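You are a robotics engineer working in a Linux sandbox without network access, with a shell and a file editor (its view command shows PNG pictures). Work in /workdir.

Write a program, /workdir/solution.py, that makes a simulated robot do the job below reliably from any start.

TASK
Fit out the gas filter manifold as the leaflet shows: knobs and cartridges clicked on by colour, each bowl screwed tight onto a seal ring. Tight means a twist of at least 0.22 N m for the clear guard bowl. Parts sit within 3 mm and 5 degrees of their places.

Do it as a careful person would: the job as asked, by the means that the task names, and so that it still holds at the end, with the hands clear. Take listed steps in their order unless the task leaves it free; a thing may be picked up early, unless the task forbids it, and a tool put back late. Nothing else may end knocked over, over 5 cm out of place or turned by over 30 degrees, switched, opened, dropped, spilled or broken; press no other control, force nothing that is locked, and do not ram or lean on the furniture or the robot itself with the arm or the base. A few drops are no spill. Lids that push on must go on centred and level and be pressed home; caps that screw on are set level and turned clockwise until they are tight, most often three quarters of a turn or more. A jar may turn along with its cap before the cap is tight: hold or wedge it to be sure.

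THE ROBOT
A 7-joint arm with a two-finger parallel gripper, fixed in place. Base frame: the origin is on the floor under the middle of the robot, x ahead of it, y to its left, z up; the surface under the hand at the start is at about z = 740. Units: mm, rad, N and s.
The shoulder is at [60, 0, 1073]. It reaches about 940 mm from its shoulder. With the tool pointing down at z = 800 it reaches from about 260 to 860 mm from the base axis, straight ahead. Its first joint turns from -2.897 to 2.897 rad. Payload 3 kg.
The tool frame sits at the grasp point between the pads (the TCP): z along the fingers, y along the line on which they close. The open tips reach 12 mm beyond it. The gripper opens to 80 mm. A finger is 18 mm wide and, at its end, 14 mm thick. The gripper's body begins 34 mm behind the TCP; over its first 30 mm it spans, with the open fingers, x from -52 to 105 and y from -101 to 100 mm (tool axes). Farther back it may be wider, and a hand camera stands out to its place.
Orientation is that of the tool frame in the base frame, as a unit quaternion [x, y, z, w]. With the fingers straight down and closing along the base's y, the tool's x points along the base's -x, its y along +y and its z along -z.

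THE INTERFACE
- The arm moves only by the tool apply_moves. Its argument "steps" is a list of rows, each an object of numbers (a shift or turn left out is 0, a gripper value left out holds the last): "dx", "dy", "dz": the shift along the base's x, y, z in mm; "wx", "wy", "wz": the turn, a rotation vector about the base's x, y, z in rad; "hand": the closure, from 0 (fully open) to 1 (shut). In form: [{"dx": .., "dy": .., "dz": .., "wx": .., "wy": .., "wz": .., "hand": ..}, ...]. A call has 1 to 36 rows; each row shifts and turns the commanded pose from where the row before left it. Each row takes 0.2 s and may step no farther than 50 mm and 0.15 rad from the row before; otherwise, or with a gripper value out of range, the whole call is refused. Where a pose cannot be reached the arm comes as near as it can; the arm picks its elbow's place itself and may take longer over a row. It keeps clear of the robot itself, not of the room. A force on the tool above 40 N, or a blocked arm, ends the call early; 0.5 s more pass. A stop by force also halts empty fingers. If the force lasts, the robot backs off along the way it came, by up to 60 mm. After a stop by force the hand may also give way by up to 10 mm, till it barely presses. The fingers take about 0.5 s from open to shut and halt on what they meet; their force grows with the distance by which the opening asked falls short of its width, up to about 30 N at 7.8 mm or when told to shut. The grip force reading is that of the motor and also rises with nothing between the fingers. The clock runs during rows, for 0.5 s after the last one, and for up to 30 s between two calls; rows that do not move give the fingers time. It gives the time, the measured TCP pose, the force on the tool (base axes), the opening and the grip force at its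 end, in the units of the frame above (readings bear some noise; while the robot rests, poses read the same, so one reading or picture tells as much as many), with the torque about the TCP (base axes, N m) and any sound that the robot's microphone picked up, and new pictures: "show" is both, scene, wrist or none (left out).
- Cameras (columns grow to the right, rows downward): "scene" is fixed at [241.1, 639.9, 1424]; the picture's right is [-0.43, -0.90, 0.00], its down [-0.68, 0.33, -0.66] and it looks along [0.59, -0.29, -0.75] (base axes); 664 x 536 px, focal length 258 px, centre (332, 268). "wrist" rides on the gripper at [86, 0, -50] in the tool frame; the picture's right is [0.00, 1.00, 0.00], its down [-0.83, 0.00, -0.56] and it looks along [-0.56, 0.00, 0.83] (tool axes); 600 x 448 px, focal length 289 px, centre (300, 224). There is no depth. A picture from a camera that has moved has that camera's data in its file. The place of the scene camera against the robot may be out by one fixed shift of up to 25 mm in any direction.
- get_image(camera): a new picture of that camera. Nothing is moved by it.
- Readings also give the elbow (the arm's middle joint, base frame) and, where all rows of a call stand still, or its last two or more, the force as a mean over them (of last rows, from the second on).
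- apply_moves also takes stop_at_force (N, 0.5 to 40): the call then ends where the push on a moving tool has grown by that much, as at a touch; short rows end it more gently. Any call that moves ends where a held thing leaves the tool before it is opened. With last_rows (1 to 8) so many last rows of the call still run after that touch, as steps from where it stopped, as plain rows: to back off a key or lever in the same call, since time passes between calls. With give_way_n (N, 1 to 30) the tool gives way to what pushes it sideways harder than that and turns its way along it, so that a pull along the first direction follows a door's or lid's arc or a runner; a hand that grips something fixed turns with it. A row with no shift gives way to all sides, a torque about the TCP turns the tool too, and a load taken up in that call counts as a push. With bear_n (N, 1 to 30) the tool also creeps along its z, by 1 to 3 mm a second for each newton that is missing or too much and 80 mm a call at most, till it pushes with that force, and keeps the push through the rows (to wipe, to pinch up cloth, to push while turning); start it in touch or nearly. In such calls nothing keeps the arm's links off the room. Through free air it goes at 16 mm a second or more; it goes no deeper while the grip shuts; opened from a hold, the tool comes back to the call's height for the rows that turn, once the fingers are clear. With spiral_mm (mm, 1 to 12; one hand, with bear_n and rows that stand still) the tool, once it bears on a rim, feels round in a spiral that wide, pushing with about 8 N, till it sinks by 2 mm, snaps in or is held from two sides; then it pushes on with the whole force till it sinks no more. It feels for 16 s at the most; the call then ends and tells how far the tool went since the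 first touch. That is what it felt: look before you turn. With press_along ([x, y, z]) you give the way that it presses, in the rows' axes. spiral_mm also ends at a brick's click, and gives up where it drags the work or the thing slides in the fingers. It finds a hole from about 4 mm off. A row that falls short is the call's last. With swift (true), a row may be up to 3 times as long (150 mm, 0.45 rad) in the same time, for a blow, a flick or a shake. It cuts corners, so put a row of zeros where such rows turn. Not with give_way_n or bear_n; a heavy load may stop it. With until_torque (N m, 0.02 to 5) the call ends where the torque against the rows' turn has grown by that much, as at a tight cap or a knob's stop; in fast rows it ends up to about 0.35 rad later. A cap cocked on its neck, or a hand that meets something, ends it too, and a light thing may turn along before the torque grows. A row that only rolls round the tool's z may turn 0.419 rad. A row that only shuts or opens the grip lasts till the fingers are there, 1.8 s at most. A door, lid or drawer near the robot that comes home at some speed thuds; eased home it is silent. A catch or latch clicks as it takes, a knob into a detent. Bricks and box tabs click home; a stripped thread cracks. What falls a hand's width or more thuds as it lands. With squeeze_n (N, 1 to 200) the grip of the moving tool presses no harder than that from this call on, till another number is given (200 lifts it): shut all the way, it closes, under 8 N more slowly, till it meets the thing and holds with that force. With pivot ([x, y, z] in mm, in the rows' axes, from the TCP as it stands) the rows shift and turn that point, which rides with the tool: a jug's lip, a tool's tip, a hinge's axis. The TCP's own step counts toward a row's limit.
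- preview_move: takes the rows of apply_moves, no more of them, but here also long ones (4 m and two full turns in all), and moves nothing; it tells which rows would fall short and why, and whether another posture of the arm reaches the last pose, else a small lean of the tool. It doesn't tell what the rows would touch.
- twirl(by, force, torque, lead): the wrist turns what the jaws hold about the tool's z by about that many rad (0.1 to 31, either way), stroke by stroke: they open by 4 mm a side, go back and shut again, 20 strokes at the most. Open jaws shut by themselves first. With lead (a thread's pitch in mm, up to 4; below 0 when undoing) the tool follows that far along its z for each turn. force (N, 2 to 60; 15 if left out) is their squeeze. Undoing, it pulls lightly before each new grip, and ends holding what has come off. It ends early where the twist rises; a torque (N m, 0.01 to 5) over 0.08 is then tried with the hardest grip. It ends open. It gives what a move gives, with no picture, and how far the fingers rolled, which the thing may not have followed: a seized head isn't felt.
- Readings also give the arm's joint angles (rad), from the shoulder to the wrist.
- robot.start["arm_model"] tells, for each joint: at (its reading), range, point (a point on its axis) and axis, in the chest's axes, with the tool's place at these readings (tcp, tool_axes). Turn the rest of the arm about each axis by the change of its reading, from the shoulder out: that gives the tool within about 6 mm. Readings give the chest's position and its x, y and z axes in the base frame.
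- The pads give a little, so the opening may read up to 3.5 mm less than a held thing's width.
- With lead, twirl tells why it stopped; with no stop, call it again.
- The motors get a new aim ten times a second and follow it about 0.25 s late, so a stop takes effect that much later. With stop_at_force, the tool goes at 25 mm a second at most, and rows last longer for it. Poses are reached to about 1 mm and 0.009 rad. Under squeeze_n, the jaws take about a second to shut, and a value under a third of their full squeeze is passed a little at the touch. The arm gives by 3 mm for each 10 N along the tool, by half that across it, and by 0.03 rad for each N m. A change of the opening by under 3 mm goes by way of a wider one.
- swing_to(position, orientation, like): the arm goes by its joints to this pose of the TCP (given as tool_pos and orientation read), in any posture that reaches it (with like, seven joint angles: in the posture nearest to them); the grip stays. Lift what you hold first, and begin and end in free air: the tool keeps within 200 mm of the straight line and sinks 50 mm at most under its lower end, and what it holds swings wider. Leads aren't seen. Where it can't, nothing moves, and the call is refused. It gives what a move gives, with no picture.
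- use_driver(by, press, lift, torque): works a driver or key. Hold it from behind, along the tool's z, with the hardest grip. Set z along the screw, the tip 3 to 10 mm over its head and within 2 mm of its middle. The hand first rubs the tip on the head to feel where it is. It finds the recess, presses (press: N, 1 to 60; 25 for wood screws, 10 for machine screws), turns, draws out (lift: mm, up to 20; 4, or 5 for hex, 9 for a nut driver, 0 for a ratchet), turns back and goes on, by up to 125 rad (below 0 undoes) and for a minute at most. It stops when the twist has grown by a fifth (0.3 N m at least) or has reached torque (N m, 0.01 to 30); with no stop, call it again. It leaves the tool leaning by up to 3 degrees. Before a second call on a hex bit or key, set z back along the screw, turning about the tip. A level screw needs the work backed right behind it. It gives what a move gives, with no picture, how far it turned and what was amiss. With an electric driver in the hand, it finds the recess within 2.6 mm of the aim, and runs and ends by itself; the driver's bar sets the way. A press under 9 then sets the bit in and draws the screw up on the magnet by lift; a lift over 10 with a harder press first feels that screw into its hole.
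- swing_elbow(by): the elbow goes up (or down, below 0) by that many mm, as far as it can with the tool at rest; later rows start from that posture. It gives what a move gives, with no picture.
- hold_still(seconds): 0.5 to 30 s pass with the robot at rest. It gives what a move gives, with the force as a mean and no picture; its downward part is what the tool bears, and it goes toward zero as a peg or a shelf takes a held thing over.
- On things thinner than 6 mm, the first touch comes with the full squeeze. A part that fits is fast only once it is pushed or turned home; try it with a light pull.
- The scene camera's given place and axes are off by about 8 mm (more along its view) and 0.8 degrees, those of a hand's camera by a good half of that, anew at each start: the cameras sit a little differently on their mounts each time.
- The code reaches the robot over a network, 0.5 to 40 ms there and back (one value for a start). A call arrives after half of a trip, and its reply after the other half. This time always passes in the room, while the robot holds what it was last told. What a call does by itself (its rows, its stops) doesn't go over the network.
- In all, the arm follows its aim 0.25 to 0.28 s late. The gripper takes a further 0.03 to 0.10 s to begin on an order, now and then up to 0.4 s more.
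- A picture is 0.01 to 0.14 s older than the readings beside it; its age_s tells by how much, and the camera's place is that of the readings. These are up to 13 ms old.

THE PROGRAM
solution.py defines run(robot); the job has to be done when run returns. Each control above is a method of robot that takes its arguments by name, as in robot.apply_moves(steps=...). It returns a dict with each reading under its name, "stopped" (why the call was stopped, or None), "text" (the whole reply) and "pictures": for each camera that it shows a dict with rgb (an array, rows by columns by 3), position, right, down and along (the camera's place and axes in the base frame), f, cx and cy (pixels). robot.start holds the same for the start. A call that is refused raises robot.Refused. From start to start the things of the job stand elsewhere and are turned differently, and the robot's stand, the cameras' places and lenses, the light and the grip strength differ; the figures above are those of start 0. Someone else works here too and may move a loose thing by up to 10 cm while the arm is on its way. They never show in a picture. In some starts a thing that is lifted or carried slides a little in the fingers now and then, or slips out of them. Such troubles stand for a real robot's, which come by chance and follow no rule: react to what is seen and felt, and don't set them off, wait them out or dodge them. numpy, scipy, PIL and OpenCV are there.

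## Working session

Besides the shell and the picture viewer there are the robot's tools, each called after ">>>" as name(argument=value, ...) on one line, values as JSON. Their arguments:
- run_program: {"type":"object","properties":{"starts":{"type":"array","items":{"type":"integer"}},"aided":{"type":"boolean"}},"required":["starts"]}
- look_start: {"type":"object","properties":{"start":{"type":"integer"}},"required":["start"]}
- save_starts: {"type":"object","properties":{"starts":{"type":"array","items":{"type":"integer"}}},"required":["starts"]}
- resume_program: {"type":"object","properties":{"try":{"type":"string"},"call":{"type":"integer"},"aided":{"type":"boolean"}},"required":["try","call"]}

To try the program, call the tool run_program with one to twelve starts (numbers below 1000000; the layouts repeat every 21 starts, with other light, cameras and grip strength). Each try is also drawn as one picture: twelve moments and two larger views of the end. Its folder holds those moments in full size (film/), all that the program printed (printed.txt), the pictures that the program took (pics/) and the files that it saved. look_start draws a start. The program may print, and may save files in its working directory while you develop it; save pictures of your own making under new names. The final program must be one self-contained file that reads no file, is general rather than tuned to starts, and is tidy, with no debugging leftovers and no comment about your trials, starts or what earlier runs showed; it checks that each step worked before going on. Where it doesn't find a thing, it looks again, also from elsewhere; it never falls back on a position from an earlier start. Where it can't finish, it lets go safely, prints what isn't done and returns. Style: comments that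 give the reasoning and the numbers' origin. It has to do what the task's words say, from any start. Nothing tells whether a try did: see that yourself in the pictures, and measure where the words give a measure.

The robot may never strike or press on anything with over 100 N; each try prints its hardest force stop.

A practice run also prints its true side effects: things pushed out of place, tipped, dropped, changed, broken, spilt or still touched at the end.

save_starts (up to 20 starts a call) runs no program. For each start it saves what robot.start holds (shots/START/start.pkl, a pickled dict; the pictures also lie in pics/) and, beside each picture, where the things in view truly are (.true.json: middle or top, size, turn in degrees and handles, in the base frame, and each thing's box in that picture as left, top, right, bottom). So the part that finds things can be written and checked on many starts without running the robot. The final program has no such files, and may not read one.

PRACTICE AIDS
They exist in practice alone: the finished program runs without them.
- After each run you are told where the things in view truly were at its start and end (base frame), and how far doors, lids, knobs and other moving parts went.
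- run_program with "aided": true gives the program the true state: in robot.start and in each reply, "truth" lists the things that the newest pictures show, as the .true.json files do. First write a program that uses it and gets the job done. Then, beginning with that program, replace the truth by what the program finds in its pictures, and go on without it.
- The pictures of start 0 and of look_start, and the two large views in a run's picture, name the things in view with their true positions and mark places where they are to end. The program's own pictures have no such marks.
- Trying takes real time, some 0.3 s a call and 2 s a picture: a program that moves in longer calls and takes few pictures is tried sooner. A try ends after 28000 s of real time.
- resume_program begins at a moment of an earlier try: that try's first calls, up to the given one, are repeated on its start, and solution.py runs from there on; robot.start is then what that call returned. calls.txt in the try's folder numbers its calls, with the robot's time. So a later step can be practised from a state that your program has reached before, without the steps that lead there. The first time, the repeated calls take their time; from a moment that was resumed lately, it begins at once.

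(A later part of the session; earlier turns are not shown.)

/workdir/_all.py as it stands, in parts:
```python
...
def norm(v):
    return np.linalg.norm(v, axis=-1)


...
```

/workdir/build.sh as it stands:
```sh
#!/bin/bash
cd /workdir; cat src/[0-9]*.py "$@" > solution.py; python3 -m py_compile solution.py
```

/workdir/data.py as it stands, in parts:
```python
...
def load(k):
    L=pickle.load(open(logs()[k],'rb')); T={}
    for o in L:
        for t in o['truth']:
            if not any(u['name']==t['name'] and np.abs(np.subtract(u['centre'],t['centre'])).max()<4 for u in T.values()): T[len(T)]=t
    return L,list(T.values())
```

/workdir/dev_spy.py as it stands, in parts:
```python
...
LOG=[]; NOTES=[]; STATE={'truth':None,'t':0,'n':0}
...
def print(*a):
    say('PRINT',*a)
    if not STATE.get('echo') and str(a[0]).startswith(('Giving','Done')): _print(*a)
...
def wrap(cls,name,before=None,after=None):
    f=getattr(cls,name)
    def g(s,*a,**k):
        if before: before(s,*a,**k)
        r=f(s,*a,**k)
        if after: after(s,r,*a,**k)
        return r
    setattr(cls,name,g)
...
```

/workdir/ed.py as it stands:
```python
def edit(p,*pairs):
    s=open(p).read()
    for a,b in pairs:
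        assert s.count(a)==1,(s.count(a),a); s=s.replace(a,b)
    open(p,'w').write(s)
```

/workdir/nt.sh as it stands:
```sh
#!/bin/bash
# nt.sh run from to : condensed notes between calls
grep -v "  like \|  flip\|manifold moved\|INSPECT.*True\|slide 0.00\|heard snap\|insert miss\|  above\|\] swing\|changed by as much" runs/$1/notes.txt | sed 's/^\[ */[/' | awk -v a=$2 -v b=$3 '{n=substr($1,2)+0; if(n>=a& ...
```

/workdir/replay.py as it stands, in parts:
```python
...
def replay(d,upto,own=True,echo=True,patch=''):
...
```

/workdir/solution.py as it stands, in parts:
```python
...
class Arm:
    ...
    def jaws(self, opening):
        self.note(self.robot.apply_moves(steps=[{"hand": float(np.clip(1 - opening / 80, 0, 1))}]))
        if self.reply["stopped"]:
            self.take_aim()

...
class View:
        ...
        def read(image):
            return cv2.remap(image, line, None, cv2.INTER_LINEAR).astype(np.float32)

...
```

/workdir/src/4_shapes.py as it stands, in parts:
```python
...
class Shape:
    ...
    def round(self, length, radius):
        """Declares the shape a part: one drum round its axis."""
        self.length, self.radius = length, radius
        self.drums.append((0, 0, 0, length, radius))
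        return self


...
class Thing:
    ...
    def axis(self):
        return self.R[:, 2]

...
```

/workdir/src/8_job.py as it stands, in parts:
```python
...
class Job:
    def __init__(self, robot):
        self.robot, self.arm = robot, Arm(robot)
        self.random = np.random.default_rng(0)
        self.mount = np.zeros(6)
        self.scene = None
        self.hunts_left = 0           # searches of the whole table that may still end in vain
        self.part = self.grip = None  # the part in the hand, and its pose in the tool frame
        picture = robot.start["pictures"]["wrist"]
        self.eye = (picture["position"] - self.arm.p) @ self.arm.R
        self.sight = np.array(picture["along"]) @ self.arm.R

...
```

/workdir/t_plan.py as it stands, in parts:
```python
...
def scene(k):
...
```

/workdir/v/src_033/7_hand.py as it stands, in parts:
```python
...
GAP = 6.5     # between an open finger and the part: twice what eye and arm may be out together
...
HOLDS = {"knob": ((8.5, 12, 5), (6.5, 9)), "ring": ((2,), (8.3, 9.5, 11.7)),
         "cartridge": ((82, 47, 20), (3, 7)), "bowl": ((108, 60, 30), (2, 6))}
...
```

```bash
cd /workdir && cat > t_survey.py <<'EOF'
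import sys
from replay import *
patch='''
def _after(j,r):
    T=[t for n,k,x in LOG if isinstance(x,dict) for t in x.get('truth',[])]
    errs=[min([norm(q.middle-t['centre']) for t in T if t['name'].endswith(q.shape.kind)] or [99]) for q in j.scene.parts]
    STATE['res']=(len(errs),round(max(errs),1),[f'{q}:{np.degrees(np.arccos(np.clip(q.axis[2],-1,1))):.0f}' for q in j.scene.parts if not q.standing]); raise STOP
wrap(Job,'survey',after=_after)
'''
import builtins; builtins.STOP=Stop
for d in sys.argv[1:]:
    ns=replay(d,200,own=False,echo=False,patch=patch); print(d,ns['STATE'].get('res') or ns['NOTES'][-3:],flush=True)
EOF
(python3 t_survey.py runs/032_start20[0-9] > /tmp/s1.txt & python3 t_survey.py runs/032_start21* runs/033_* > /tmp/s2.txt; wait); cat /tmp/s1.txt /tmp/s2.txt; ./build.sh dev_spy.py
```

```text
runs/032_start200 (12, np.float64(1.9), ['blue knob:92', 'bowl:92'])
runs/032_start201 (12, np.float64(1.3), ['bowl:91'])
runs/032_start202 (12, np.float64(1.6), ['orange cartridge:92', 'green knob:30'])
runs/032_start203 (12, np.float64(1.6), [])
runs/032_start204 (12, np.float64(2.0), ['orange knob:87', 'blue knob:30', 'bowl:91'])
runs/032_start205 (12, np.float64(1.6), [])
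runs/032_start206 (12, np.float64(2.3), ['bowl:92'])
runs/032_start207 (12, np.float64(1.6), [])
runs/032_start208 (12, np.float64(2.0), ['blue cartridge:91', 'bowl:91'])
runs/032_start209 (12, np.float64(1.4), [])
runs/032_start210 (12, np.float64(1.2), ['green cartridge:91', 'bowl:89'])
runs/032_start211 (12, np.float64(1.6), [])
runs/033_start212 (12, np.float64(1.1), [])
runs/033_start213 (12, np.float64(2.0), ['orange knob:30', 'bowl:91'])
runs/033_start214 (12, np.float64(1.6), ['blue cartridge:90', 'bowl:91'])
runs/033_start215 (12, np.float64(1.8), ['green cartridge:91', 'bowl:92'])
runs/033_start216 (12, np.float64(1.1), ['orange knob:89'])
runs/033_start217 (12, np.float64(1.4), ['orange knob:34'])
runs/033_start218 (12, np.float64(1.2), ['green cartridge:91', 'orange knob:30'])
runs/033_start219 (12, np.float64(1.4), ['orange knob:29'])
```

>>> resume_program(try="033_start218", call=249, aided=true)

```text
start 218: the program ran to its end; ended at 386 s after 0 calls; force stops 0; side effects: none; picture: runs/034_start218/film.png
truly, at the start (base frame, mm): blue valve knob middle [530.0, 238.0, 758.0], turned 73.0 degrees; blue oil cartridge middle [621.0, 280.0, 797.0], turned 149.0 degrees; clear guard bowl middle [90.0, 783.0, 809.0], turned 43.0 degrees; orange valve knob middle [403.0, 267.0, 753.0], turned 151.0 degrees; orange water cartridge middle [691.0, 275.0, 787.0], turned -105.0 degrees; clear guard bowl middle [191.0, 795.0, 799.0], turned 146.0 degrees; green valve knob middle [595.0, 140.0, 748.0], turned -149.0 degrees; green oxygen cartridge middle [522.0, 474.0, 753.0], turned -39.0 degrees; clear guard bowl middle [194.0, 653.0, 809.0], turned 27.0 degrees; cartridge board middle [544.0, 262.0, 749.0], turned -45.0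 degrees; filter manifold middle [354.0, 509.0, 764.0], turned -45.0 degrees; gas filter leaflet middle [720.0, 548.0, 873.0], turned -45.0 degrees
truly, at the end (base frame, mm): black seal ring middle [45.0, 707.0, 760.0], turned -47.0 degrees; black seal ring middle [150.0, 571.0, 759.0], turned -76.0 degrees; black seal ring middle [146.0, 600.0, 760.0], turned -47.0 degrees; blue valve knob middle [266.0, 546.0, 781.0], turned 118.0 degrees; blue oil cartridge middle [621.0, 280.0, 797.0], turned 149.0 degrees; clear guard bowl middle [90.0, 783.0, 809.0], turned 43.0 degrees; orange valve knob middle [328.0, 483.0, 781.0], turned -149.0 degrees; orange water cartridge middle [691.0, 275.0, 787.0], turned -105.0 degrees; clear guard bowl middle [191.0, 795.0, 799.0], turned 146.0 degrees; green valve knob middle [390.0, 421.0, 781.0], turned -58.0 degrees; green oxygen cartridge middle [187.0, 460.0, 753.0], turned 60.0 degrees; clear guard bowl middle [194.0, 653.0, 809.0], turned 27.0 degrees; bowl board middle [123.0, 680.0, 751.0], turned -47.0 degrees; filter manifold middle [353.0, 509.0, 764.0], turned -45.0 degrees
truly, parts that move: white sample mailer right outer wall turns from 90 (shut) to 0 (open) degrees: -0 at the start, -0 to -0 on the way, -0 at the end; white sample mailer right inner wall turns from 90 (shut) to 0 (open) degrees: 0 at the start, 0 to 0 on the way, 0 at the end; white sample mailer right front ear turns from 90 (shut) to 0 (open) degrees: -0 at the start, -0 to -0 on the way, -0 at the end; white sample mailer left front ear turns from 90 (shut) to 0 (open) degrees: -0 at the start, -0 to -0 on the way, -0 at the end; white sample mailer front wall turns from 90 (shut) to 0 (open) degrees: 0 at the start, 0 to 0 on the way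, 0 at the end; white sample mailer left outer wall turns from 90 (shut) to 0 (open) degrees: -0 at the start, -0 to -0 on the way, -0 at the end
KeyError: 'wrist'
```

```bash
cd /workdir && ls runs/033_start218/pics | grep "^25._wrist.png"; sed -n '248,256p' runs/033_start218/calls.txt | cut -c1-150; ls runs/034_start218
```

```text
258_wrist.png
248 384.4 s apply_moves
249 385.5 s apply_moves
250 385.6 s preview_move
251 386.6 s apply_moves
252 387.8 s apply_moves
253 388.6 s apply_moves
254 388.7 s preview_move
255 391.7 s apply_moves
256 392.4 s apply_moves
calls.txt
film
film.png
log.pkl
notes.txt
printed.txt
solution.py
```

>>> resume_program(try="033_start218", call=258, aided=true)

```text
start 218: the program ran to its end; ended at 394 s after 0 calls; force stops 0; side effects: none; picture: runs/035_start218/film.png
truly, at the start (base frame, mm): blue valve knob middle [530.0, 238.0, 758.0], turned 73.0 degrees; blue oil cartridge middle [621.0, 280.0, 797.0], turned 149.0 degrees; clear guard bowl middle [90.0, 783.0, 809.0], turned 43.0 degrees; orange valve knob middle [403.0, 267.0, 753.0], turned 151.0 degrees; orange water cartridge middle [691.0, 275.0, 787.0], turned -105.0 degrees; clear guard bowl middle [191.0, 795.0, 799.0], turned 146.0 degrees; green valve knob middle [595.0, 140.0, 748.0], turned -149.0 degrees; green oxygen cartridge middle [522.0, 474.0, 753.0], turned -39.0 degrees; clear guard bowl middle [194.0, 653.0, 809.0], turned 27.0 degrees; cartridge board middle [544.0, 262.0, 749.0], turned -45.0 degrees; filter manifold middle [354.0, 509.0, 764.0], turned -45.0 degrees; gas filter leaflet middle [720.0, 548.0, 873.0], turned -45.0 degrees
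truly, at the end (base frame, mm): black seal ring middle [45.0, 707.0, 760.0], turned -47.0 degrees; black seal ring middle [150.0, 571.0, 759.0], turned -76.0 degrees; black seal ring middle [146.0, 600.0, 760.0], turned -47.0 degrees; blue valve knob middle [266.0, 546.0, 781.0], turned 118.0 degrees; blue oil cartridge middle [621.0, 280.0, 797.0], turned 149.0 degrees; clear guard bowl middle [90.0, 783.0, 809.0], turned 43.0 degrees; orange valve knob middle [328.0, 483.0, 781.0], turned -149.0 degrees; orange water cartridge middle [691.0, 275.0, 787.0], turned -105.0 degrees; clear guard bowl middle [191.0, 795.0, 799.0], turned 146.0 degrees; green valve knob middle [390.0, 421.0, 781.0], turned -58.0 degrees; green oxygen cartridge middle [187.0, 460.0, 753.0], turned 60.0 degrees; clear guard bowl middle [194.0, 653.0, 809.0], turned 27.0 degrees; bowl board middle [123.0, 680.0, 751.0], turned -47.0 degrees; filter manifold middle [353.0, 509.0, 764.0], turned -45.0 degrees
KeyError: 'wrist'
```

```bash
cd /workdir && cat runs/035_start218/notes.txt | tail -8; python3 - <<'EOF'
import pickle
L=pickle.load(open('/workdir/runs/033_start218/log.pkl','rb'))
print([(i,L[i][2]['t']) for i in range(245,290) if isinstance(L[i][2],dict) and L[i][2].get('pictures')])
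S=pickle.load(open('/workdir/runs/035_start218/log.pkl','rb'))[0][2]; print(S['t'],S['pictures'].keys())
EOF
sed -n '257,262p' runs/033_start218/calls.txt
```

```text
    Job(robot).run()
    ~~~^^^^^^^
  File "solution.py", line 1318, in __init__
    picture = robot.start["pictures"]["wrist"]
              ~~~~~~~~~~~~~~~~~~~~~~~^^^^^^^^^
KeyError: 'wrist'

[   0      0] END real 0.00
[(253, 388.6), (256, 392.4), (259, 394.9), (262, 398.5), (266, 402.8), (269, 406.1), (272, 408.5), (275, 411.7), (278, 415.8), (281, 419.0), (284, 421.2), (287, 424.5)]
394.1 dict_keys([])
257 392.6 s preview_move
258 394.1 s apply_moves
259 394.9 s apply_moves
260 395.0 s preview_move
261 397.8 s apply_moves
262 398.5 s apply_moves
```

>>> resume_program(try="033_start218", call=259, aided=true)

```text
start 218: the program ran to its end; ended at 1408 s after 471 calls; force stops 0; side effects: none; picture: runs/036_start218/film.png
truly, at the start (base frame, mm): blue valve knob middle [530.0, 238.0, 758.0], turned 73.0 degrees; blue oil cartridge middle [621.0, 280.0, 797.0], turned 149.0 degrees; clear guard bowl middle [90.0, 783.0, 809.0], turned 43.0 degrees; orange valve knob middle [403.0, 267.0, 753.0], turned 151.0 degrees; orange water cartridge middle [691.0, 275.0, 787.0], turned -105.0 degrees; clear guard bowl middle [191.0, 795.0, 799.0], turned 146.0 degrees; green valve knob middle [595.0, 140.0, 748.0], turned -149.0 degrees; green oxygen cartridge middle [522.0, 474.0, 753.0], turned -39.0 degrees; clear guard bowl middle [194.0, 653.0, 809.0], turned 27.0 degrees; cartridge board middle [544.0, 262.0, 749.0], turned -45.0 degrees; filter manifold middle [354.0, 509.0, 764.0], turned -45.0 degrees; gas filter leaflet middle [720.0, 548.0, 873.0], turned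 -45.0 degrees
truly, at the end (base frame, mm): blue valve knob middle [266.0, 545.0, 781.0], turned 117.0 degrees; blue oil cartridge middle [310.0, 588.0, 826.0], turned 178.0 degrees; clear guard bowl middle [372.0, 525.0, 829.0], turned 21.0 degrees; orange valve knob middle [328.0, 482.0, 781.0], turned -150.0 degrees; orange water cartridge middle [372.0, 525.0, 826.0], turned -76.0 degrees; clear guard bowl middle [310.0, 588.0, 829.0], turned 145.0 degrees; green valve knob middle [390.0, 419.0, 781.0], turned -59.0 degrees; green oxygen cartridge middle [433.0, 462.0, 825.0], turned 3.0 degrees; clear guard bowl middle [433.0, 462.0, 829.0], turned 5.0 degrees; filter manifold middle [354.0, 507.0, 764.0], turned -46.0 degrees; cartridge board middle [545.0, 262.0, 749.0], turned -45.0 degrees; gas filter leaflet middle [720.0, 548.0, 873.0], turned -45.0 degrees; bowl board middle [123.0, 680.0, 751.0], turned -47.0 degrees
truly, parts that move: white sample mailer right front ear turns from 90 (shut) to 0 (open) degrees: -0 at the start, -0 to -0 on the way, -0 at the end; white sample mailer right outer wall turns from 90 (shut) to 0 (open) degrees: -0 at the start, -0 to -0 on the way, -0 at the end; white sample mailer right inner wall turns from 90 (shut) to 0 (open) degrees: 0 at the start, 0 to 0 on the way, 0 at the end; white sample mailer left front ear turns from 90 (shut) to 0 (open) degrees: -0 at the start, -0 to -0 on the way, -0 at the end; white sample mailer left outer wall turns from 90 (shut) to 0 (open) degrees: -0 at the start, -0 to -0 on the way, -0 at the end; white sample mailer front wall turns from 90 (shut) to 0 (open) degrees: 0 at the start, 0 to 0 on the way, 0 at the end
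Done: all knobs, rings, cartridges and bowls are fitted.
```

```bash
cd /workdir && ./nt.sh 036_start218 0 260 | grep -v "held\|GOAL seat\|gripped" | cut -c1-130 | head -30; ./build.sh; python3 -m pyflakes solution.py 2>&1 | head; awk 'length>120' solution.py | wc -l; python3 - <<'EOF'
import ast,re,collections
s=open('/workdir/solution.py').read(); t=ast.parse(s)
names=[n.name for n in ast.walk(t) if isinstance(n,(ast.FunctionDef,ast.ClassDef))]+[x.id for n in t.body if isinstance(n,ast.Assign) for tg in n.targets for x in ast.walk(tg) if isinstance(x,ast.Name)]
print([n for n in set(names) if len(re.findall(r'\b'+n+r'\b',s))<2])
for f in ast.walk(t):
    if isinstance(f,ast.FunctionDef):
        st={n.id for n in ast.walk(f) if isinstance(n,ast.Name) and isinstance(n.ctx,ast.Store)}|{a.arg for a in f.args.args}
        ld={n.id for n in ast.walk(f) if isinstance(n,ast.Name) and isinstance(n.ctx,ast.Load)}
        if st-ld-{'_','self'}: print(f.name,st-ld-{'_','self'})
print(re.findall(r'(?i).*(?:truth|open\(|pickle|start \d|trial|debug).*',s))
EOF
sed -n '/^class Grip/,/^class Planner/p' solution.py; wc -l solution.py
```

```text
[17 413] calibration shares [86, 89, 93, 95, 93]
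[45 443] SURVEY 12 mount [-0.9, 0.5, -0.2] [-1.1, 1.3, -5.1] ['green cartridge:91', 'ring:24']
[57 467] PICK ring [-78, 359, 20] slant -15 skew 0.00 [0, 0, 2] [0, 0, 11.7] R706 out0.1 sd-0.3 roll1.8
[86 519] SEATED ring
[86 519] HUNT [-99, 188, 19] ['ring']
[99 533] found ring [-97, 189, 12] True err [0.5, 1.1, -7] tilt 0.00 / 21 missing 0
[99 533] PICK bowl [-10, 215, 69] slant 0 skew 0.00 [0, 0, 108] [0, 0, 2] R667 out0.0 sd0.0 roll-0.1
[112 556] GOAL stand [-151, -512, 59] 0
[126 588] PICK ring [-97, 189, 12] slant 0 skew 0.00 [0, 0, 2] [0, 0, 11.7] R579 out0.0 sd0.0 roll0.2
[143 619] PRINT Trying again: the ring has gone askew in the fingers.
[143 619] GOAL stand [-152, -59, 2] 0
[165 647] PICK ring [-153, -60, 2] slant 0 skew 0.00 [0, 0, 2] [0, 0, 11.7] R425 out0.0 sd0.0 roll0.0
[193 696] SEATED ring
[193 696] PICK ring [-82, 212, 20] slant 0 skew 0.00 [0, 0, 2] [0, 0, 8.3] R606 out0.0 sd0.0 roll-0.1
[223 742] SEATED ring
[236 757] PICK blue cartridge [27, -351, 57] slant 0 skew 0.00 [0, 0, 82] [0, 0, 3] R627 out0.0 sd0.0 roll0.1
[258 800] SEATED blue cartridge
[258 800] PICK orange cartridge [73, -403, 47] slant 0 skew 0.00 [0, 0, 82] [0, 0, 3] R688 out0.0 sd0.0 roll0.1
python3.13: No module named pyflakes
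0
['__str__']
[]
class Grip(Thing):
    """A part in the tool frame, with the pads round a point of it that lies at a place in that frame."""

    def __init__(self, shape, point, place, R):
        super().__init__(shape, place - R @ point, R)
        self.point = point

    @property
    def square(self):
        """The part's axis once the pads have closed: along their line if they take its ends, else across it."""
        return unit(self.axis * ([0, 1, 0] if abs(self.axis[1]) > 0.8 else [1, 0, 1]))

    @property
    def width(self):
        return self.shape.length if self.square[1] else 2 * (self.shape.radius - abs(self.point[1]))

    @property
    def opening(self):
        """A part that lies out of square needs more room between the 18 mm wide pads, and gets less of a gap."""
        skew = angle_between(self.axis, self.square)
        return round(np.clip((self.width + 18 * np.sin(skew)) / np.cos(skew) + 5, self.width + 2 * GAP, 80))

    def closed(self, p, axis):
        """The grip on a part found at p with that axis: the pads centre it and turn it square."""
        R = turn(swing(self.axis, axis)) @ self.R
        found = Grip(self.shape, self.point, p + R @ self.point, R)
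        return Grip(self.shape, self.point, found.at(*self.point) * [1, 0, 1], turn(swing(axis, found.square)) @ R)


def grips_for(shape, cramped=False):
    """The ways to hold a part, with a cost for each.

    The pads close square to the axis; the fingers may lie at any slant to it. The steps are finer
    about 50 degrees: those slants alone both lift a lying part off the table and stand it up.
    In a cramped place any hold along the part will do, up to 3 mm from the tips' ends and
    out of square; a knob may be taken by its ends, and a ring be pinched by its rim.
    """
    grips, costs, slants = [], [], np.radians([*range(-165, 181, 15), -52.5, 52.5])
    (heights, depths), slight, skews = HOLDS[shape.kind], slants[np.abs(slants) < 0.3], np.array([0, -0.35, 0.35])
    if not cramped:
        holds = grid(slight if shape.kind == "ring" else slants, [0], [0], heights, [0], depths)
    elif shape.kind == "ring":  # a flat pad meets its inside 14.5 mm from its middle, so a pinch is at 18
        skews = np.r_[skews, skews - np.pi / 2, skews + np.pi / 2]
        holds = np.r_[grid(slants, [0], [0], heights, [0, -5, 5], depths),
                      grid(slight, skews, [-18, 18], heights, [0], [4, *depths])]
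    else:
        skews = np.r_[skews, np.multiply([-1, 1], np.pi / 2 if shape.kind == "knob" else 0.75)]
        holds = grid(slants, skews, [0], span(7, shape.length - 7, 20), [0], [*depths, 9.5])
    for slant, skew, side, height, across, depth in holds:
        grip = Grip(shape, (0, side, height), (across, 0, depth), turn([0, slant, 0]) @ DOWN @ turn([skew, 0, 0]))
        if not grip.covers(BODY, 0).any():
            lever = abs(height - shape.length / 2) * abs(np.sin(slant))  # lets the weight twist it in the pads
            grips.append(grip)
            costs.append(lever / 80 + abs(skew) + (np.hypot(across, depth - depths[0]) + (height != heights[0])) / 10)
    return grips, np.array(costs)


class Planner:
1770 solution.py
```

```bash
cd /workdir && python3 - <<'EOF'
import sys; sys.path.insert(0,'/workdir')
from ed import edit
edit('/workdir/src/8_job.py',('''        self.part = self.grip = None
        arm.jaws(grip.opening)
''','''        self.part = self.grip = None
        arm.jaws(max(grip.opening, arm.width + GAP))
'''))
edit('/workdir/src/7_hand.py',('''    """A part in the tool frame, with the pads round a point of it that lies at a place in that frame."""
''','''    """A part in the tool frame. The pads take it at point, given in its own frame; place is that in the tool's."""
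'''),
('''    (heights, depths), slight, skews = HOLDS[shape.kind], slants[np.abs(slants) < 0.3], np.array([0, -0.35, 0.35])
''','''    slight, skews = slants[np.abs(slants) < 0.3], np.array([0, -0.35, 0.35])
    heights, depths = HOLDS[shape.kind]
'''),
('''    else:
        skews = np.r_[skews, np.multiply(''','''    else:  # at 0.75 rad a bowl just fits between the open pads
        skews = np.r_[skews, np.multiply('''))
EOF
./build.sh; awk 'length>120' solution.py | wc -l; rm -rf v/src_037; cp -r src v/src_037; cp solution.py v/solution_037.py
```

```text
0
```

>>> run_program(starts=[170,171,172,173,174,175,176,177,178,179,180,181])

```text
start 170: the program ran to its end; ended at 926 s after 418 calls; force stops 0; side effects: none; picture: runs/037_start170/film.png
truly, at the start (base frame, mm): black seal ring middle [482.0, 544.0, 760.0], turned -90.0 degrees; black seal ring middle [482.0, 470.0, 760.0], turned -90.0 degrees; black seal ring middle [482.0, 396.0, 760.0], turned -90.0 degrees; blue valve knob middle [440.0, -143.0, 758.0], turned 92.0 degrees; blue oil cartridge middle [644.0, -194.0, 787.0], turned -88.0 degrees; clear guard bowl middle [631.0, 533.0, 799.0], turned 157.0 degrees; orange valve knob middle [433.0, -88.0, 758.0], turned -143.0 degrees; orange water cartridge middle [635.0, -240.0, 787.0], turned -116.0 degrees; clear guard bowl middle [655.0, 434.0, 799.0], turned -24.0 degrees; green valve knob middle [504.0, -320.0, 748.0], turned 167.0 degrees; green oxygen cartridge middle [641.0, -85.0, 787.0], turned -102.0 degrees; clear guard bowl middle [566.0, 396.0, 809.0], turned -90.0 degrees; cartridge board middle [465.0, -141.0, 749.0], turned -98.0 degrees; filter manifold middle [560.0, 160.0, 764.0], turned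 -90.0 degrees
truly, at the end (base frame, mm): blue valve knob middle [524.0, 249.0, 781.0], turned 136.0 degrees; blue oil cartridge middle [585.0, 248.0, 826.0], turned 17.0 degrees; clear guard bowl middle [585.0, 248.0, 829.0], turned 162.0 degrees; orange valve knob middle [524.0, 161.0, 781.0], turned -98.0 degrees; orange water cartridge middle [585.0, 161.0, 826.0], turned -71.0 degrees; clear guard bowl middle [585.0, 160.0, 829.0], turned -39.0 degrees; green valve knob middle [523.0, 73.0, 781.0], turned -164.0 degrees; green oxygen cartridge middle [585.0, 73.0, 826.0], turned -73.0 degrees; clear guard bowl middle [584.0, 72.0, 829.0], turned -145.0 degrees; filter manifold middle [560.0, 161.0, 764.0], turned -90.0 degrees; cartridge board middle [465.0, -141.0, 749.0], turned -98.0 degrees; gas filter leaflet middle [855.0, -77.0, 873.0], turned -88.0 degrees; bowl board middle [520.0, 470.0, 751.0], turned -90.0 degrees
Done: all knobs, rings, cartridges and bowls are fitted.

start 171: the program ran to its end; ended at 1147 s after 558 calls; force stops 0; side effects: none; picture: runs/037_start171/film.png
truly, at the start (base frame, mm): black seal ring middle [482.0, 544.0, 760.0], turned -90.0 degrees; black seal ring middle [482.0, 470.0, 760.0], turned -90.0 degrees; black seal ring middle [482.0, 396.0, 760.0], turned -90.0 degrees; blue valve knob middle [486.0, -128.0, 758.0], turned 77.0 degrees; blue oil cartridge middle [628.0, -112.0, 787.0], turned 97.0 degrees; clear guard bowl middle [658.0, 547.0, 799.0], turned -5.0 degrees; orange valve knob middle [425.0, -88.0, 754.0], turned 155.0 degrees; orange water cartridge middle [545.0, -182.0, 797.0], turned -72.0 degrees; clear guard bowl middle [683.0, 490.0, 761.0], turned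 -88.0 degrees; green valve knob middle [518.0, -291.0, 748.0], turned 167.0 degrees; green oxygen cartridge middle [569.0, -49.0, 797.0], turned 160.0 degrees; clear guard bowl middle [602.0, 408.0, 809.0], turned -94.0 degrees; filter manifold middle [560.0, 160.0, 764.0], turned -90.0 degrees; cartridge board middle [520.0, -150.0, 749.0], turned -90.0 degrees
truly, at the end (base frame, mm): blue valve knob middle [525.0, 250.0, 781.0], turned 16.0 degrees; blue oil cartridge middle [586.0, 249.0, 826.0], turned 141.0 degrees; clear guard bowl middle [585.0, 161.0, 829.0], turned -90.0 degrees; orange valve knob middle [524.0, 162.0, 781.0], turned -144.0 degrees; orange water cartridge middle [585.0, 161.0, 826.0], turned -20.0 degrees; clear guard bowl middle [586.0, 249.0, 829.0], turned 48.0 degrees; green valve knob middle [522.0, 74.0, 781.0], turned 62.0 degrees; green oxygen cartridge middle [584.0, 73.0, 826.0], turned 174.0 degrees; clear guard bowl middle [583.0, 73.0, 829.0], turned -140.0 degrees; filter manifold middle [560.0, 161.0, 764.0], turned -91.0 degrees; cartridge board middle [520.0, -150.0, 749.0], turned -90.0 degrees; gas filter leaflet middle [868.0, -65.0, 873.0], turned -100.0 degrees; bowl board middle [520.0, 470.0, 751.0], turned -90.0 degrees
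Trying again: the arm was stopped on its way (stopped in row 18: the held thing left the tool; the commanded pose is now the measured one).
Trying again: the orange cartridge is not in the fingers.
Done: all knobs, rings, cartridges and bowls are fitted.

start 172: the program ran to its end; ended at 1185 s after 566 calls; force stops 0; side effects: none; picture: runs/037_start172/film.png
truly, at the start (base frame, mm): black seal ring middle [756.0, 28.0, 760.0], turned -130.0 degrees; black seal ring middle [708.0, -29.0, 760.0], turned -130.0 degrees; black seal ring middle [660.0, -85.0, 760.0], turned -130.0 degrees; blue valve knob middle [279.0, -499.0, 758.0], turned -119.0 degrees; blue oil cartridge middle [404.0, -612.0, 753.0], turned 46.0 degrees; clear guard bowl middle [924.0, -100.0, 762.0], turned 47.0 degrees; orange valve knob middle [281.0, -410.0, 758.0], turned 131.0 degrees; orange water cartridge middle [227.0, -629.0, 787.0], turned -10.0 degrees; clear guard bowl middle [772.0, -104.0, 809.0], turned -158.0 degrees; green valve knob middle [148.0, -508.0, 748.0], turned 148.0 degrees; green oxygen cartridge middle [353.0, -482.0, 797.0], turned 153.0 degrees; clear guard bowl middle [709.0, -156.0, 809.0], turned 140.0 degrees; cartridge board middle [297.0, -509.0, 749.0], turned -135.0 degrees; filter manifold middle [544.0, -318.0, 764.0], turned -135.0 degrees
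truly, at the end (base frame, mm): blue valve knob middle [581.0, -230.0, 781.0], turned 1.0 degrees; blue oil cartridge middle [624.0, -273.0, 826.0], turned 86.0 degrees; clear guard bowl middle [624.0, -273.0, 829.0], turned -166.0 degrees; orange valve knob middle [519.0, -292.0, 781.0], turned 161.0 degrees; orange water cartridge middle [562.0, -335.0, 826.0], turned 34.0 degrees; clear guard bowl middle [562.0, -335.0, 829.0], turned -156.0 degrees; green valve knob middle [457.0, -354.0, 781.0], turned 133.0 degrees; green oxygen cartridge middle [500.0, -398.0, 826.0], turned 168.0 degrees; clear guard bowl middle [500.0, -397.0, 829.0], turned 118.0 degrees; filter manifold middle [544.0, -317.0, 764.0], turned -135.0 degrees; cartridge board middle [297.0, -509.0, 749.0], turned -135.0 degrees; gas filter leaflet middle [608.0, -711.0, 873.0], turned -124.0 degrees; bowl board middle [737.0, -53.0, 751.0], turned -130.0 degrees
truly, parts that move: white sample mailer right front ear turns from 90 (shut) to 0 (open) degrees: -0 at the start, -0 to -0 on the way, -0 at the end; white sample mailer left front ear turns from 90 (shut) to 0 (open) degrees: -0 at the start, -0 to -0 on the way, -0 at the end; white sample mailer front wall turns from 90 (shut) to 0 (open) degrees: 0 at the start, 0 to 0 on the way, 0 at the end
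Done: all knobs, rings, cartridges and bowls are fitted.

start 173: the program ran to its end; ended at 1207 s after 608 calls; force stops 0; side effects: none; picture: runs/037_start173/film.png
truly, at the start (base frame, mm): black seal ring middle [127.0, 593.0, 760.0], turned -44.0 degrees; blue valve knob middle [488.0, 213.0, 758.0], turned -23.0 degrees; blue oil cartridge middle [641.0, 341.0, 787.0], turned -107.0 degrees; clear guard bowl middle [-12.0, 812.0, 761.0], turned -129.0 degrees; orange valve knob middle [429.0, 225.0, 748.0], turned 114.0 degrees; orange water cartridge middle [698.0, 310.0, 787.0], turned 11.0 degrees; clear guard bowl middle [179.0, 825.0, 799.0], turned 105.0 degrees; green valve knob middle [651.0, 123.0, 748.0], turned 132.0 degrees; green oxygen cartridge middle [582.0, 414.0, 753.0], turned 133.0 degrees; clear guard bowl middle [234.0, 747.0, 799.0], turned -108.0 degrees; filter manifold middle [354.0, 509.0, 764.0], turned -45.0 degrees; bowl board middle [100.0, 671.0, 751.0], turned -44.0 degrees
truly, at the end (base frame, mm): blue valve knob middle [266.0, 546.0, 781.0], turned 21.0 degrees; blue oil cartridge middle [309.0, 589.0, 826.0], turned -77.0 degrees; clear guard bowl middle [309.0, 588.0, 829.0], turned -180.0 degrees; orange valve knob middle [328.0, 483.0, 781.0], turned 128.0 degrees; orange water cartridge middle [371.0, 526.0, 826.0], turned 40.0 degrees; clear guard bowl middle [371.0, 526.0, 829.0], turned 106.0 degrees; green valve knob middle [390.0, 421.0, 781.0], turned -134.0 degrees; green oxygen cartridge middle [433.0, 463.0, 826.0], turned 175.0 degrees; clear guard bowl middle [433.0, 463.0, 829.0], turned -133.0 degrees; filter manifold middle [353.0, 508.0, 764.0], turned -45.0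 degrees; cartridge board middle [526.0, 267.0, 749.0], turned -50.0 degrees; gas filter leaflet middle [701.0, 596.0, 873.0], turned -56.0 degrees; bowl board middle [100.0, 671.0, 751.0], turned -44.0 degrees
truly, parts that move: white sample mailer front wall turns from 90 (shut) to 0 (open) degrees: 0 at the start, 0 to 0 on the way, 0 at the end
Trying again: the green knob was not where it had been.
Done: all knobs, rings, cartridges and bowls are fitted.

start 174: the program ran to its end; ended at 1260 s after 628 calls; force stops 0; side effects: none; picture: runs/037_start174/film.png
truly, at the start (base frame, mm): black seal ring middle [515.0, 646.0, 760.0], turned -86.0 degrees; black seal ring middle [520.0, 572.0, 760.0], turned -86.0 degrees; black seal ring middle [525.0, 498.0, 760.0], turned -86.0 degrees; blue valve knob middle [532.0, -50.0, 758.0], turned -90.0 degrees; blue oil cartridge middle [610.0, -32.0, 797.0], turned -59.0 degrees; clear guard bowl middle [689.0, 607.0, 799.0], turned 149.0 degrees; orange valve knob middle [465.0, 28.0, 752.0], turned -89.0 degrees; orange water cartridge middle [600.0, -220.0, 787.0], turned -59.0 degrees; clear guard bowl middle [604.0, 578.0, 809.0], turned -86.0 degrees; green valve knob middle [564.0, -118.0, 758.0], turned 83.0 degrees; green oxygen cartridge middle [682.0, -2.0, 787.0], turned 43.0 degrees; clear guard bowl middle [683.0, 476.0, 799.0], turned -131.0 degrees; cartridge board middle [570.0, -50.0, 749.0], turned -90.0 degrees; filter manifold middle [610.0, 260.0, 764.0], turned -90.0 degrees
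truly, at the end (base frame, mm): blue valve knob middle [574.0, 348.0, 781.0], turned 13.0 degrees; blue oil cartridge middle [635.0, 348.0, 826.0], turned -29.0 degrees; clear guard bowl middle [635.0, 348.0, 829.0], turned -129.0 degrees; orange valve knob middle [573.0, 260.0, 781.0], turned 99.0 degrees; orange water cartridge middle [634.0, 260.0, 826.0], turned -15.0 degrees; clear guard bowl middle [634.0, 172.0, 829.0], turned -176.0 degrees; green valve knob middle [573.0, 172.0, 781.0], turned -169.0 degrees; green oxygen cartridge middle [634.0, 172.0, 826.0], turned 58.0 degrees; clear guard bowl middle [634.0, 260.0, 829.0], turned -175.0 degrees; filter manifold middle [609.0, 260.0, 764.0], turned -90.0 degrees; cartridge board middle [570.0, -50.0, 749.0], turned -90.0 degrees; gas filter leaflet middle [960.0, 56.0, 873.0], turned -93.0 degrees; bowl board middle [558.0, 574.0, 751.0], turned -86.0 degrees
Trying again: the arm was stopped on its way (stopped in row 22: the held thing left the tool; the commanded pose is now the measured one).
Trying again: the blue knob is not in the fingers.
Trying again: the orange knob is the other way round.
Trying again: the arm was stopped on its way (stopped in row 21: the held thing left the tool; the commanded pose is now the measured one).
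Trying again: the ring is not in the fingers.
Done: all knobs, rings, cartridges and bowls are fitted.

start 175: the program ran to its end; ended at 1040 s after 506 calls; force stops 0; side effects: none; picture: runs/037_start175/film.png
truly, at the start (base frame, mm): black seal ring middle [527.0, 577.0, 760.0], turned -94.0 degrees; black seal ring middle [523.0, 503.0, 760.0], turned -94.0 degrees; black seal ring middle [518.0, 429.0, 760.0], turned -94.0 degrees; blue valve knob middle [446.0, -91.0, 748.0], turned 105.0 degrees; blue oil cartridge middle [603.0, -73.0, 797.0], turned 134.0 degrees; clear guard bowl middle [697.0, 638.0, 799.0], turned -115.0 degrees; orange valve knob middle [476.0, -25.0, 754.0], turned -162.0 degrees; orange water cartridge middle [616.0, -206.0, 797.0], turned -33.0 degrees; clear guard bowl middle [694.0, 568.0, 799.0], turned 99.0 degrees; green valve knob middle [462.0, -202.0, 748.0], turned 67.0 degrees; green oxygen cartridge middle [603.0, 3.0, 797.0], turned -66.0 degrees; clear guard bowl middle [671.0, 436.0, 799.0], turned -174.0 degrees; filter manifold middle [610.0, 210.0, 764.0], turned -90.0 degrees; cartridge board middle [570.0, -100.0, 749.0], turned -90.0 degrees
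truly, at the end (base frame, mm): blue valve knob middle [575.0, 299.0, 781.0], turned 164.0 degrees; blue oil cartridge middle [636.0, 298.0, 826.0], turned 177.0 degrees; clear guard bowl middle [636.0, 298.0, 829.0], turned 94.0 degrees; orange valve knob middle [574.0, 211.0, 781.0], turned -77.0 degrees; orange water cartridge middle [635.0, 210.0, 825.0], turned -4.0 degrees; clear guard bowl middle [635.0, 210.0, 829.0], turned 28.0 degrees; green valve knob middle [572.0, 123.0, 781.0], turned 21.0 degrees; green oxygen cartridge middle [633.0, 122.0, 826.0], turned -51.0 degrees; clear guard bowl middle [633.0, 122.0, 829.0], turned 145.0 degrees; filter manifold middle [610.0, 210.0, 764.0], turned -91.0 degrees; gas filter leaflet middle [887.0, 17.0, 873.0], turned -89.0 degrees; cartridge board middle [570.0, -100.0, 749.0], turned -90.0 degrees; bowl board middle [561.0, 501.0, 751.0], turned -94.0 degrees
Done: all knobs, rings, cartridges and bowls are fitted.

start 176: the program ran to its end; ended at 1519 s after 817 calls; force stops 0; side effects: none; picture: runs/037_start176/film.png
truly, at the start (base frame, mm): black seal ring middle [45.0, 707.0, 760.0], turned -47.0 degrees; black seal ring middle [95.0, 653.0, 760.0], turned -47.0 degrees; black seal ring middle [146.0, 600.0, 760.0], turned -47.0 degrees; blue valve knob middle [530.0, 238.0, 758.0], turned 73.0 degrees; blue oil cartridge middle [621.0, 280.0, 797.0], turned 149.0 degrees; clear guard bowl middle [90.0, 783.0, 809.0], turned 43.0 degrees; orange valve knob middle [403.0, 267.0, 753.0], turned 151.0 degrees; orange water cartridge middle [691.0, 275.0, 787.0], turned -105.0 degrees; clear guard bowl middle [191.0, 795.0, 799.0], turned 145.0 degrees; green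 valve knob middle [595.0, 140.0, 748.0], turned -149.0 degrees; green oxygen cartridge middle [522.0, 474.0, 753.0], turned -39.0 degrees; clear guard bowl middle [194.0, 653.0, 809.0], turned 27.0 degrees; filter manifold middle [354.0, 509.0, 764.0], turned -45.0 degrees; bowl board middle [123.0, 680.0, 751.0], turned -47.0 degrees; cartridge board middle [544.0, 262.0, 749.0], turned -45.0 degrees
truly, at the end (base frame, mm): blue valve knob middle [269.0, 547.0, 781.0], turned 118.0 degrees; blue oil cartridge middle [313.0, 589.0, 826.0], turned 179.0 degrees; clear guard bowl middle [435.0, 462.0, 829.0], turned -15.0 degrees; orange valve knob middle [330.0, 483.0, 781.0], turned 178.0 degrees; orange water cartridge middle [374.0, 526.0, 826.0], turned -75.0 degrees; clear guard bowl middle [374.0, 525.0, 829.0], turned 153.0 degrees; green valve knob middle [391.0, 420.0, 781.0], turned -59.0 degrees; green oxygen cartridge middle [435.0, 462.0, 826.0], turned 4.0 degrees; clear guard bowl middle [313.0, 589.0, 829.0], turned 19.0 degrees; filter manifold middle [356.0, 508.0, 764.0], turned -46.0 degrees; cartridge board middle [544.0, 262.0, 749.0], turned -45.0 degrees; gas filter leaflet middle [720.0, 548.0, 873.0], turned -45.0 degrees; bowl board middle [123.0, 679.0, 751.0], turned -47.0 degrees
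Trying again: the ring is not in the fingers.
Trying again: the arm was stopped on its way (stopped in row 13: the held thing left the tool; the commanded pose is now the measured one).
Trying again: the bowl is not in the fingers.
Trying again: the arm was stopped on its way (stopped in row 9: the held thing left the tool; the commanded pose is now the measured one).
Trying again: the bowl is not in the fingers.
Trying again: the arm was stopped on its way (stopped in row 3: the held thing left the tool; the commanded pose is now the measured one).
Trying again: the bowl is not in the fingers.
Done: all knobs, rings, cartridges and bowls are fitted.

start 177: the program ran to its end; ended at 1071 s after 513 calls; force stops 0; side effects: none; picture: runs/037_start177/film.png
truly, at the start (base frame, mm): black seal ring middle [531.0, 604.0, 760.0], turned -90.0 degrees; black seal ring middle [531.0, 530.0, 760.0], turned -90.0 degrees; black seal ring middle [531.0, 456.0, 760.0], turned -90.0 degrees; blue valve knob middle [490.0, -122.0, 758.0], turned -92.0 degrees; blue oil cartridge middle [640.0, -98.0, 797.0], turned -3.0 degrees; clear guard bowl middle [674.0, 666.0, 799.0], turned 47.0 degrees; orange valve knob middle [474.0, -24.0, 753.0], turned 49.0 degrees; orange water cartridge middle [625.0, -234.0, 787.0], turned 137.0 degrees; clear guard bowl middle [685.0, 511.0, 799.0], turned 79.0 degrees; green valve knob middle [571.0, -236.0, 748.0], turned -66.0 degrees; green oxygen cartridge middle [648.0, -45.0, 797.0], turned -79.0 degrees; clear guard bowl middle [618.0, 488.0, 809.0], turned -96.0 degrees; cartridge board middle [570.0, -100.0, 749.0], turned -90.0 degrees; filter manifold middle [610.0, 210.0, 764.0], turned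 -90.0 degrees
truly, at the end (base frame, mm): blue valve knob middle [575.0, 298.0, 781.0], turned -48.0 degrees; blue oil cartridge middle [636.0, 298.0, 826.0], turned 86.0 degrees; clear guard bowl middle [636.0, 298.0, 829.0], turned -103.0 degrees; orange valve knob middle [574.0, 210.0, 781.0], turned 148.0 degrees; orange water cartridge middle [635.0, 210.0, 826.0], turned 167.0 degrees; clear guard bowl middle [635.0, 210.0, 829.0], turned 70.0 degrees; green valve knob middle [574.0, 122.0, 781.0], turned 69.0 degrees; green oxygen cartridge middle [635.0, 122.0, 826.0], turned -64.0 degrees; clear guard bowl middle [635.0, 122.0, 829.0], turned -156.0 degrees; filter manifold middle [610.0, 210.0, 764.0], turned -90.0 degrees; cartridge board middle [570.0, -100.0, 749.0], turned -90.0 degrees; gas filter leaflet middle [905.0, -18.0, 873.0], turned -79.0 degrees; bowl board middle [569.0, 530.0, 751.0], turned -90.0 degrees
Trying again: the arm was stopped on its way (stopped in row 3: the held thing left the tool; the commanded pose is now the measured one).
Trying again: the blue cartridge is not in the fingers.
Done: all knobs, rings, cartridges and bowls are fitted.

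start 178: the program ran to its end; ended at 1283 s after 644 calls; force stops 0; side effects: none; picture: runs/037_start178/film.png
truly, at the start (base frame, mm): black seal ring middle [85.0, 764.0, 760.0], turned -39.0 degrees; black seal ring middle [142.0, 717.0, 760.0], turned -39.0 degrees; black seal ring middle [200.0, 670.0, 760.0], turned -39.0 degrees; blue valve knob middle [595.0, 248.0, 754.0], turned 150.0 degrees; blue oil cartridge middle [648.0, 332.0, 797.0], turned -42.0 degrees; clear guard bowl middle [116.0, 855.0, 809.0], turned 33.0 degrees; orange valve knob middle [543.0, 322.0, 758.0], turned -68.0 degrees; orange water cartridge middle [725.0, 298.0, 797.0], turned -17.0 degrees; clear guard bowl middle [285.0, 828.0, 799.0], turned 32.0 degrees; green valve knob middle [661.0, 218.0, 758.0], turned -143.0 degrees; green oxygen cartridge middle [594.0, 388.0, 797.0], turned -33.0 degrees; clear guard bowl middle [363.0, 762.0, 761.0], turned -75.0 degrees; filter manifold middle [424.0, 580.0, 764.0], turned -45.0 degrees; bowl board middle [167.0, 746.0, 751.0], turned -39.0 degrees
truly, at the end (base frame, mm): blue valve knob middle [335.0, 615.0, 781.0], turned -107.0 degrees; blue oil cartridge middle [378.0, 659.0, 826.0], turned -23.0 degrees; clear guard bowl middle [441.0, 597.0, 829.0], turned -57.0 degrees; orange valve knob middle [398.0, 554.0, 781.0], turned 112.0 degrees; orange water cartridge middle [441.0, 598.0, 826.0], turned 13.0 degrees; clear guard bowl middle [503.0, 536.0, 829.0], turned 72.0 degrees; green valve knob middle [461.0, 492.0, 781.0], turned -129.0 degrees; green oxygen cartridge middle [504.0, 536.0, 826.0], turned -18.0 degrees; clear guard bowl middle [378.0, 659.0, 829.0], turned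 136.0 degrees; filter manifold middle [423.0, 580.0, 764.0], turned -44.0 degrees; cartridge board middle [667.0, 312.0, 749.0], turned -40.0 degrees; gas filter leaflet middle [820.0, 679.0, 873.0], turned -27.0 degrees; bowl board middle [166.0, 746.0, 751.0], turned -39.0 degrees
Trying again: the arm was stopped on its way (stopped in row 21: the held thing left the tool; the commanded pose is now the measured one).
Trying again: the blue cartridge is not in the fingers.
Done: all knobs, rings, cartridges and bowls are fitted.

start 179: the program ran to its end; ended at 1212 s after 603 calls; force stops 0; side effects: none; picture: runs/037_start179/film.png
truly, at the start (base frame, mm): black seal ring middle [526.0, 388.0, 760.0], turned -91.0 degrees; blue valve knob middle [468.0, -140.0, 752.0], turned -95.0 degrees; blue oil cartridge middle [580.0, -161.0, 797.0], turned 25.0 degrees; clear guard bowl middle [604.0, 641.0, 762.0], turned -178.0 degrees; orange valve knob middle [553.0, -84.0, 758.0], turned -122.0 degrees; orange water cartridge middle [585.0, -281.0, 787.0], turned -87.0 degrees; clear guard bowl middle [620.0, 437.0, 809.0], turned -7.0 degrees; green valve knob middle [483.0, -284.0, 748.0], turned -162.0 degrees; green oxygen cartridge middle [683.0, -84.0, 787.0], turned 143.0 degrees; clear guard bowl middle [711.0, 404.0, 799.0], turned -60.0 degrees; cartridge board middle [570.0, -150.0, 749.0], turned -90.0 degrees
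truly, at the end (base frame, mm): blue valve knob middle [575.0, 248.0, 781.0], turned 109.0 degrees; blue oil cartridge middle [636.0, 248.0, 826.0], turned 70.0 degrees; clear guard bowl middle [636.0, 248.0, 829.0], turned -128.0 degrees; orange valve knob middle [574.0, 160.0, 781.0], turned 178.0 degrees; orange water cartridge middle [636.0, 160.0, 826.0], turned -42.0 degrees; clear guard bowl middle [635.0, 72.0, 829.0], turned -68.0 degrees; green valve knob middle [574.0, 72.0, 781.0], turned 153.0 degrees; green oxygen cartridge middle [635.0, 72.0, 826.0], turned 157.0 degrees; clear guard bowl middle [635.0, 160.0, 829.0], turned -41.0 degrees; filter manifold middle [610.0, 160.0, 764.0], turned -90.0 degrees; gas filter leaflet middle [867.0, -65.0, 873.0], turned -103.0 degrees; cartridge board middle [570.0, -150.0, 749.0], turned -90.0 degrees; bowl board middle [565.0, 462.0, 751.0], turned -91.0 degrees
Trying again: the blue knob is the other way round.
Done: all knobs, rings, cartridges and bowls are fitted.

start 180: the program ran to its end; ended at 1117 s after 531 calls; force stops 0; side effects: none; picture: runs/037_start180/film.png
truly, at the start (base frame, mm): black seal ring middle [44.0, 709.0, 760.0], turned -45.0 degrees; black seal ring middle [96.0, 656.0, 760.0], turned -45.0 degrees; blue valve knob middle [498.0, 302.0, 758.0], turned -97.0 degrees; blue oil cartridge middle [560.0, 339.0, 797.0], turned 22.0 degrees; clear guard bowl middle [95.0, 827.0, 809.0], turned 88.0 degrees; orange valve knob middle [433.0, 316.0, 758.0], turned -37.0 degrees; orange water cartridge middle [683.0, 246.0, 787.0], turned 129.0 degrees; clear guard bowl middle [188.0, 839.0, 762.0], turned -43.0 degrees; green valve knob middle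 [593.0, 234.0, 758.0], turned 35.0 degrees; green oxygen cartridge middle [461.0, 365.0, 797.0], turned -51.0 degrees; clear guard bowl middle [224.0, 740.0, 799.0], turned 120.0 degrees; filter manifold middle [318.0, 544.0, 764.0], turned -45.0 degrees; bowl board middle [71.0, 735.0, 751.0], turned -45.0 degrees
truly, at the end (base frame, mm): blue valve knob middle [232.0, 582.0, 781.0], turned -37.0 degrees; blue oil cartridge middle [275.0, 625.0, 826.0], turned 67.0 degrees; clear guard bowl middle [337.0, 562.0, 829.0], turned 82.0 degrees; orange valve knob middle [294.0, 520.0, 781.0], turned 83.0 degrees; orange water cartridge middle [337.0, 563.0, 826.0], turned 173.0 degrees; clear guard bowl middle [275.0, 625.0, 829.0], turned 96.0 degrees; green valve knob middle [355.0, 457.0, 781.0], turned 124.0 degrees; green oxygen cartridge middle [399.0, 500.0, 825.0], turned -37.0 degrees; clear guard bowl middle [399.0, 500.0, 829.0], turned 95.0 degrees; filter manifold middle [319.0, 545.0, 764.0], turned -46.0 degrees; gas filter leaflet middle [667.0, 612.0, 873.0], turned -55.0 degrees; cartridge board middle [515.0, 302.0, 749.0], turned -37.0 degrees; bowl board middle [71.0, 735.0, 751.0], turned -45.0 degrees
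truly, parts that move: white sample mailer front wall turns from 90 (shut) to 0 (open) degrees: 0 at the start, 0 to 0 on the way, 0 at the end
Done: all knobs, rings, cartridges and bowls are fitted.

start 181: the program ran to its end; ended at 1368 s after 706 calls; force stops 0; side effects: none; picture: runs/037_start181/film.png
truly, at the start (base frame, mm): black seal ring middle [493.0, 659.0, 760.0], turned -98.0 degrees; black seal ring middle [483.0, 586.0, 760.0], turned -98.0 degrees; black seal ring middle [473.0, 512.0, 760.0], turned -98.0 degrees; blue valve knob middle [483.0, -23.0, 758.0], turned 110.0 degrees; blue oil cartridge middle [586.0, -24.0, 797.0], turned 134.0 degrees; clear guard bowl middle [533.0, 718.0, 799.0], turned -167.0 degrees; orange valve knob middle [391.0, 36.0, 748.0], turned 98.0 degrees; orange water cartridge middle [608.0, -216.0, 753.0], turned -176.0 degrees; clear guard bowl middle [626.0, 558.0, 799.0], turned 107.0 degrees; green valve knob middle [530.0, -169.0, 753.0], turned 173.0 degrees; green oxygen cartridge middle [534.0, 55.0, 797.0], turned 76.0 degrees; clear guard bowl middle [541.0, 513.0, 809.0], turned 12.0 degrees; bowl board middle [520.0, 580.0, 751.0], turned -98.0 degrees; filter manifold middle [560.0, 260.0, 764.0], turned -90.0 degrees
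truly, at the end (base frame, mm): blue valve knob middle [524.0, 348.0, 781.0], turned 140.0 degrees; blue oil cartridge middle [585.0, 348.0, 826.0], turned 163.0 degrees; clear guard bowl middle [585.0, 348.0, 829.0], turned 23.0 degrees; orange valve knob middle [523.0, 260.0, 781.0], turned 112.0 degrees; orange water cartridge middle [584.0, 260.0, 825.0], turned -4.0 degrees; clear guard bowl middle [584.0, 260.0, 829.0], turned 111.0 degrees; green valve knob middle [523.0, 172.0, 781.0], turned 7.0 degrees; green oxygen cartridge middle [584.0, 172.0, 826.0], turned 91.0 degrees; clear guard bowl middle [584.0, 172.0, 829.0], turned -19.0 degrees; filter manifold middle [559.0, 260.0, 764.0], turned -90.0 degrees; cartridge board middle [522.0, -48.0, 749.0], turned -87.0 degrees; bowl board middle [520.0, 580.0, 751.0], turned -98.0 degrees; gas filter leaflet middle [941.0, 39.0, 873.0], turned -80.0 degrees
Trying again: the arm was stopped on its way (stopped in row 36: the held thing left the tool; the commanded pose is now the measured one).
Trying again: the green knob is not in the fingers.
Trying again: the arm was stopped on its way (stopped in row 13: the held thing left the tool; the commanded pose is now the measured one).
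Trying again: the bowl is not in the fingers.
Done: all knobs, rings, cartridges and bowls are fitted.
```

```bash
cd /workdir && cat > t_end.py <<'EOF'
import glob,os,sys,numpy as np,cv2
tiles=[]
for d in sorted(glob.glob(f'runs/{sys.argv[1]}_*')):
    f=sorted(glob.glob(d+'/pics/*_wrist.png'),key=lambda f:int(os.path.basename(f).split('_')[0]))[-3]
    im=np.ascontiguousarray(cv2.imread(f)[::-1,::-1][110:340,110:490]); im=cv2.resize(im,None,fx=1.3,fy=1.3,interpolation=cv2.INTER_CUBIC)
    cv2.putText(im,d.split('start')[1],(6,22),0,0.7,(0,255,255),2); tiles.append(im)
while len(tiles)%3: tiles.append(tiles[0]*0)
cv2.imwrite(f'/tmp/end_{sys.argv[1]}.png',np.concatenate([np.concatenate(tiles[i:i+3],1) for i in range(0,len(tiles),3)]))
EOF
python3 t_end.py 037; grep -c twirl runs/037_*/calls.txt | tr '\n' ' '; grep -h twirl runs/037_start170/calls.txt
```

```text
runs/037_start170/calls.txt:6 runs/037_start171/calls.txt:6 runs/037_start172/calls.txt:6 runs/037_start173/calls.txt:6 runs/037_start174/calls.txt:6 runs/037_start175/calls.txt:6 runs/037_start176/calls.txt:6 runs/037_start177/calls.txt:6 runs/037_start178/calls.txt:6 runs/037_start179/calls.txt:6 runs/037_start180/calls.txt:6 runs/037_start181/calls.txt:6 344 596.8 s twirl
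345 635.5 s twirl
370 729.3 s twirl
371 767.9 s twirl
403 869.4 s twirl
404 907.3 s twirl
```

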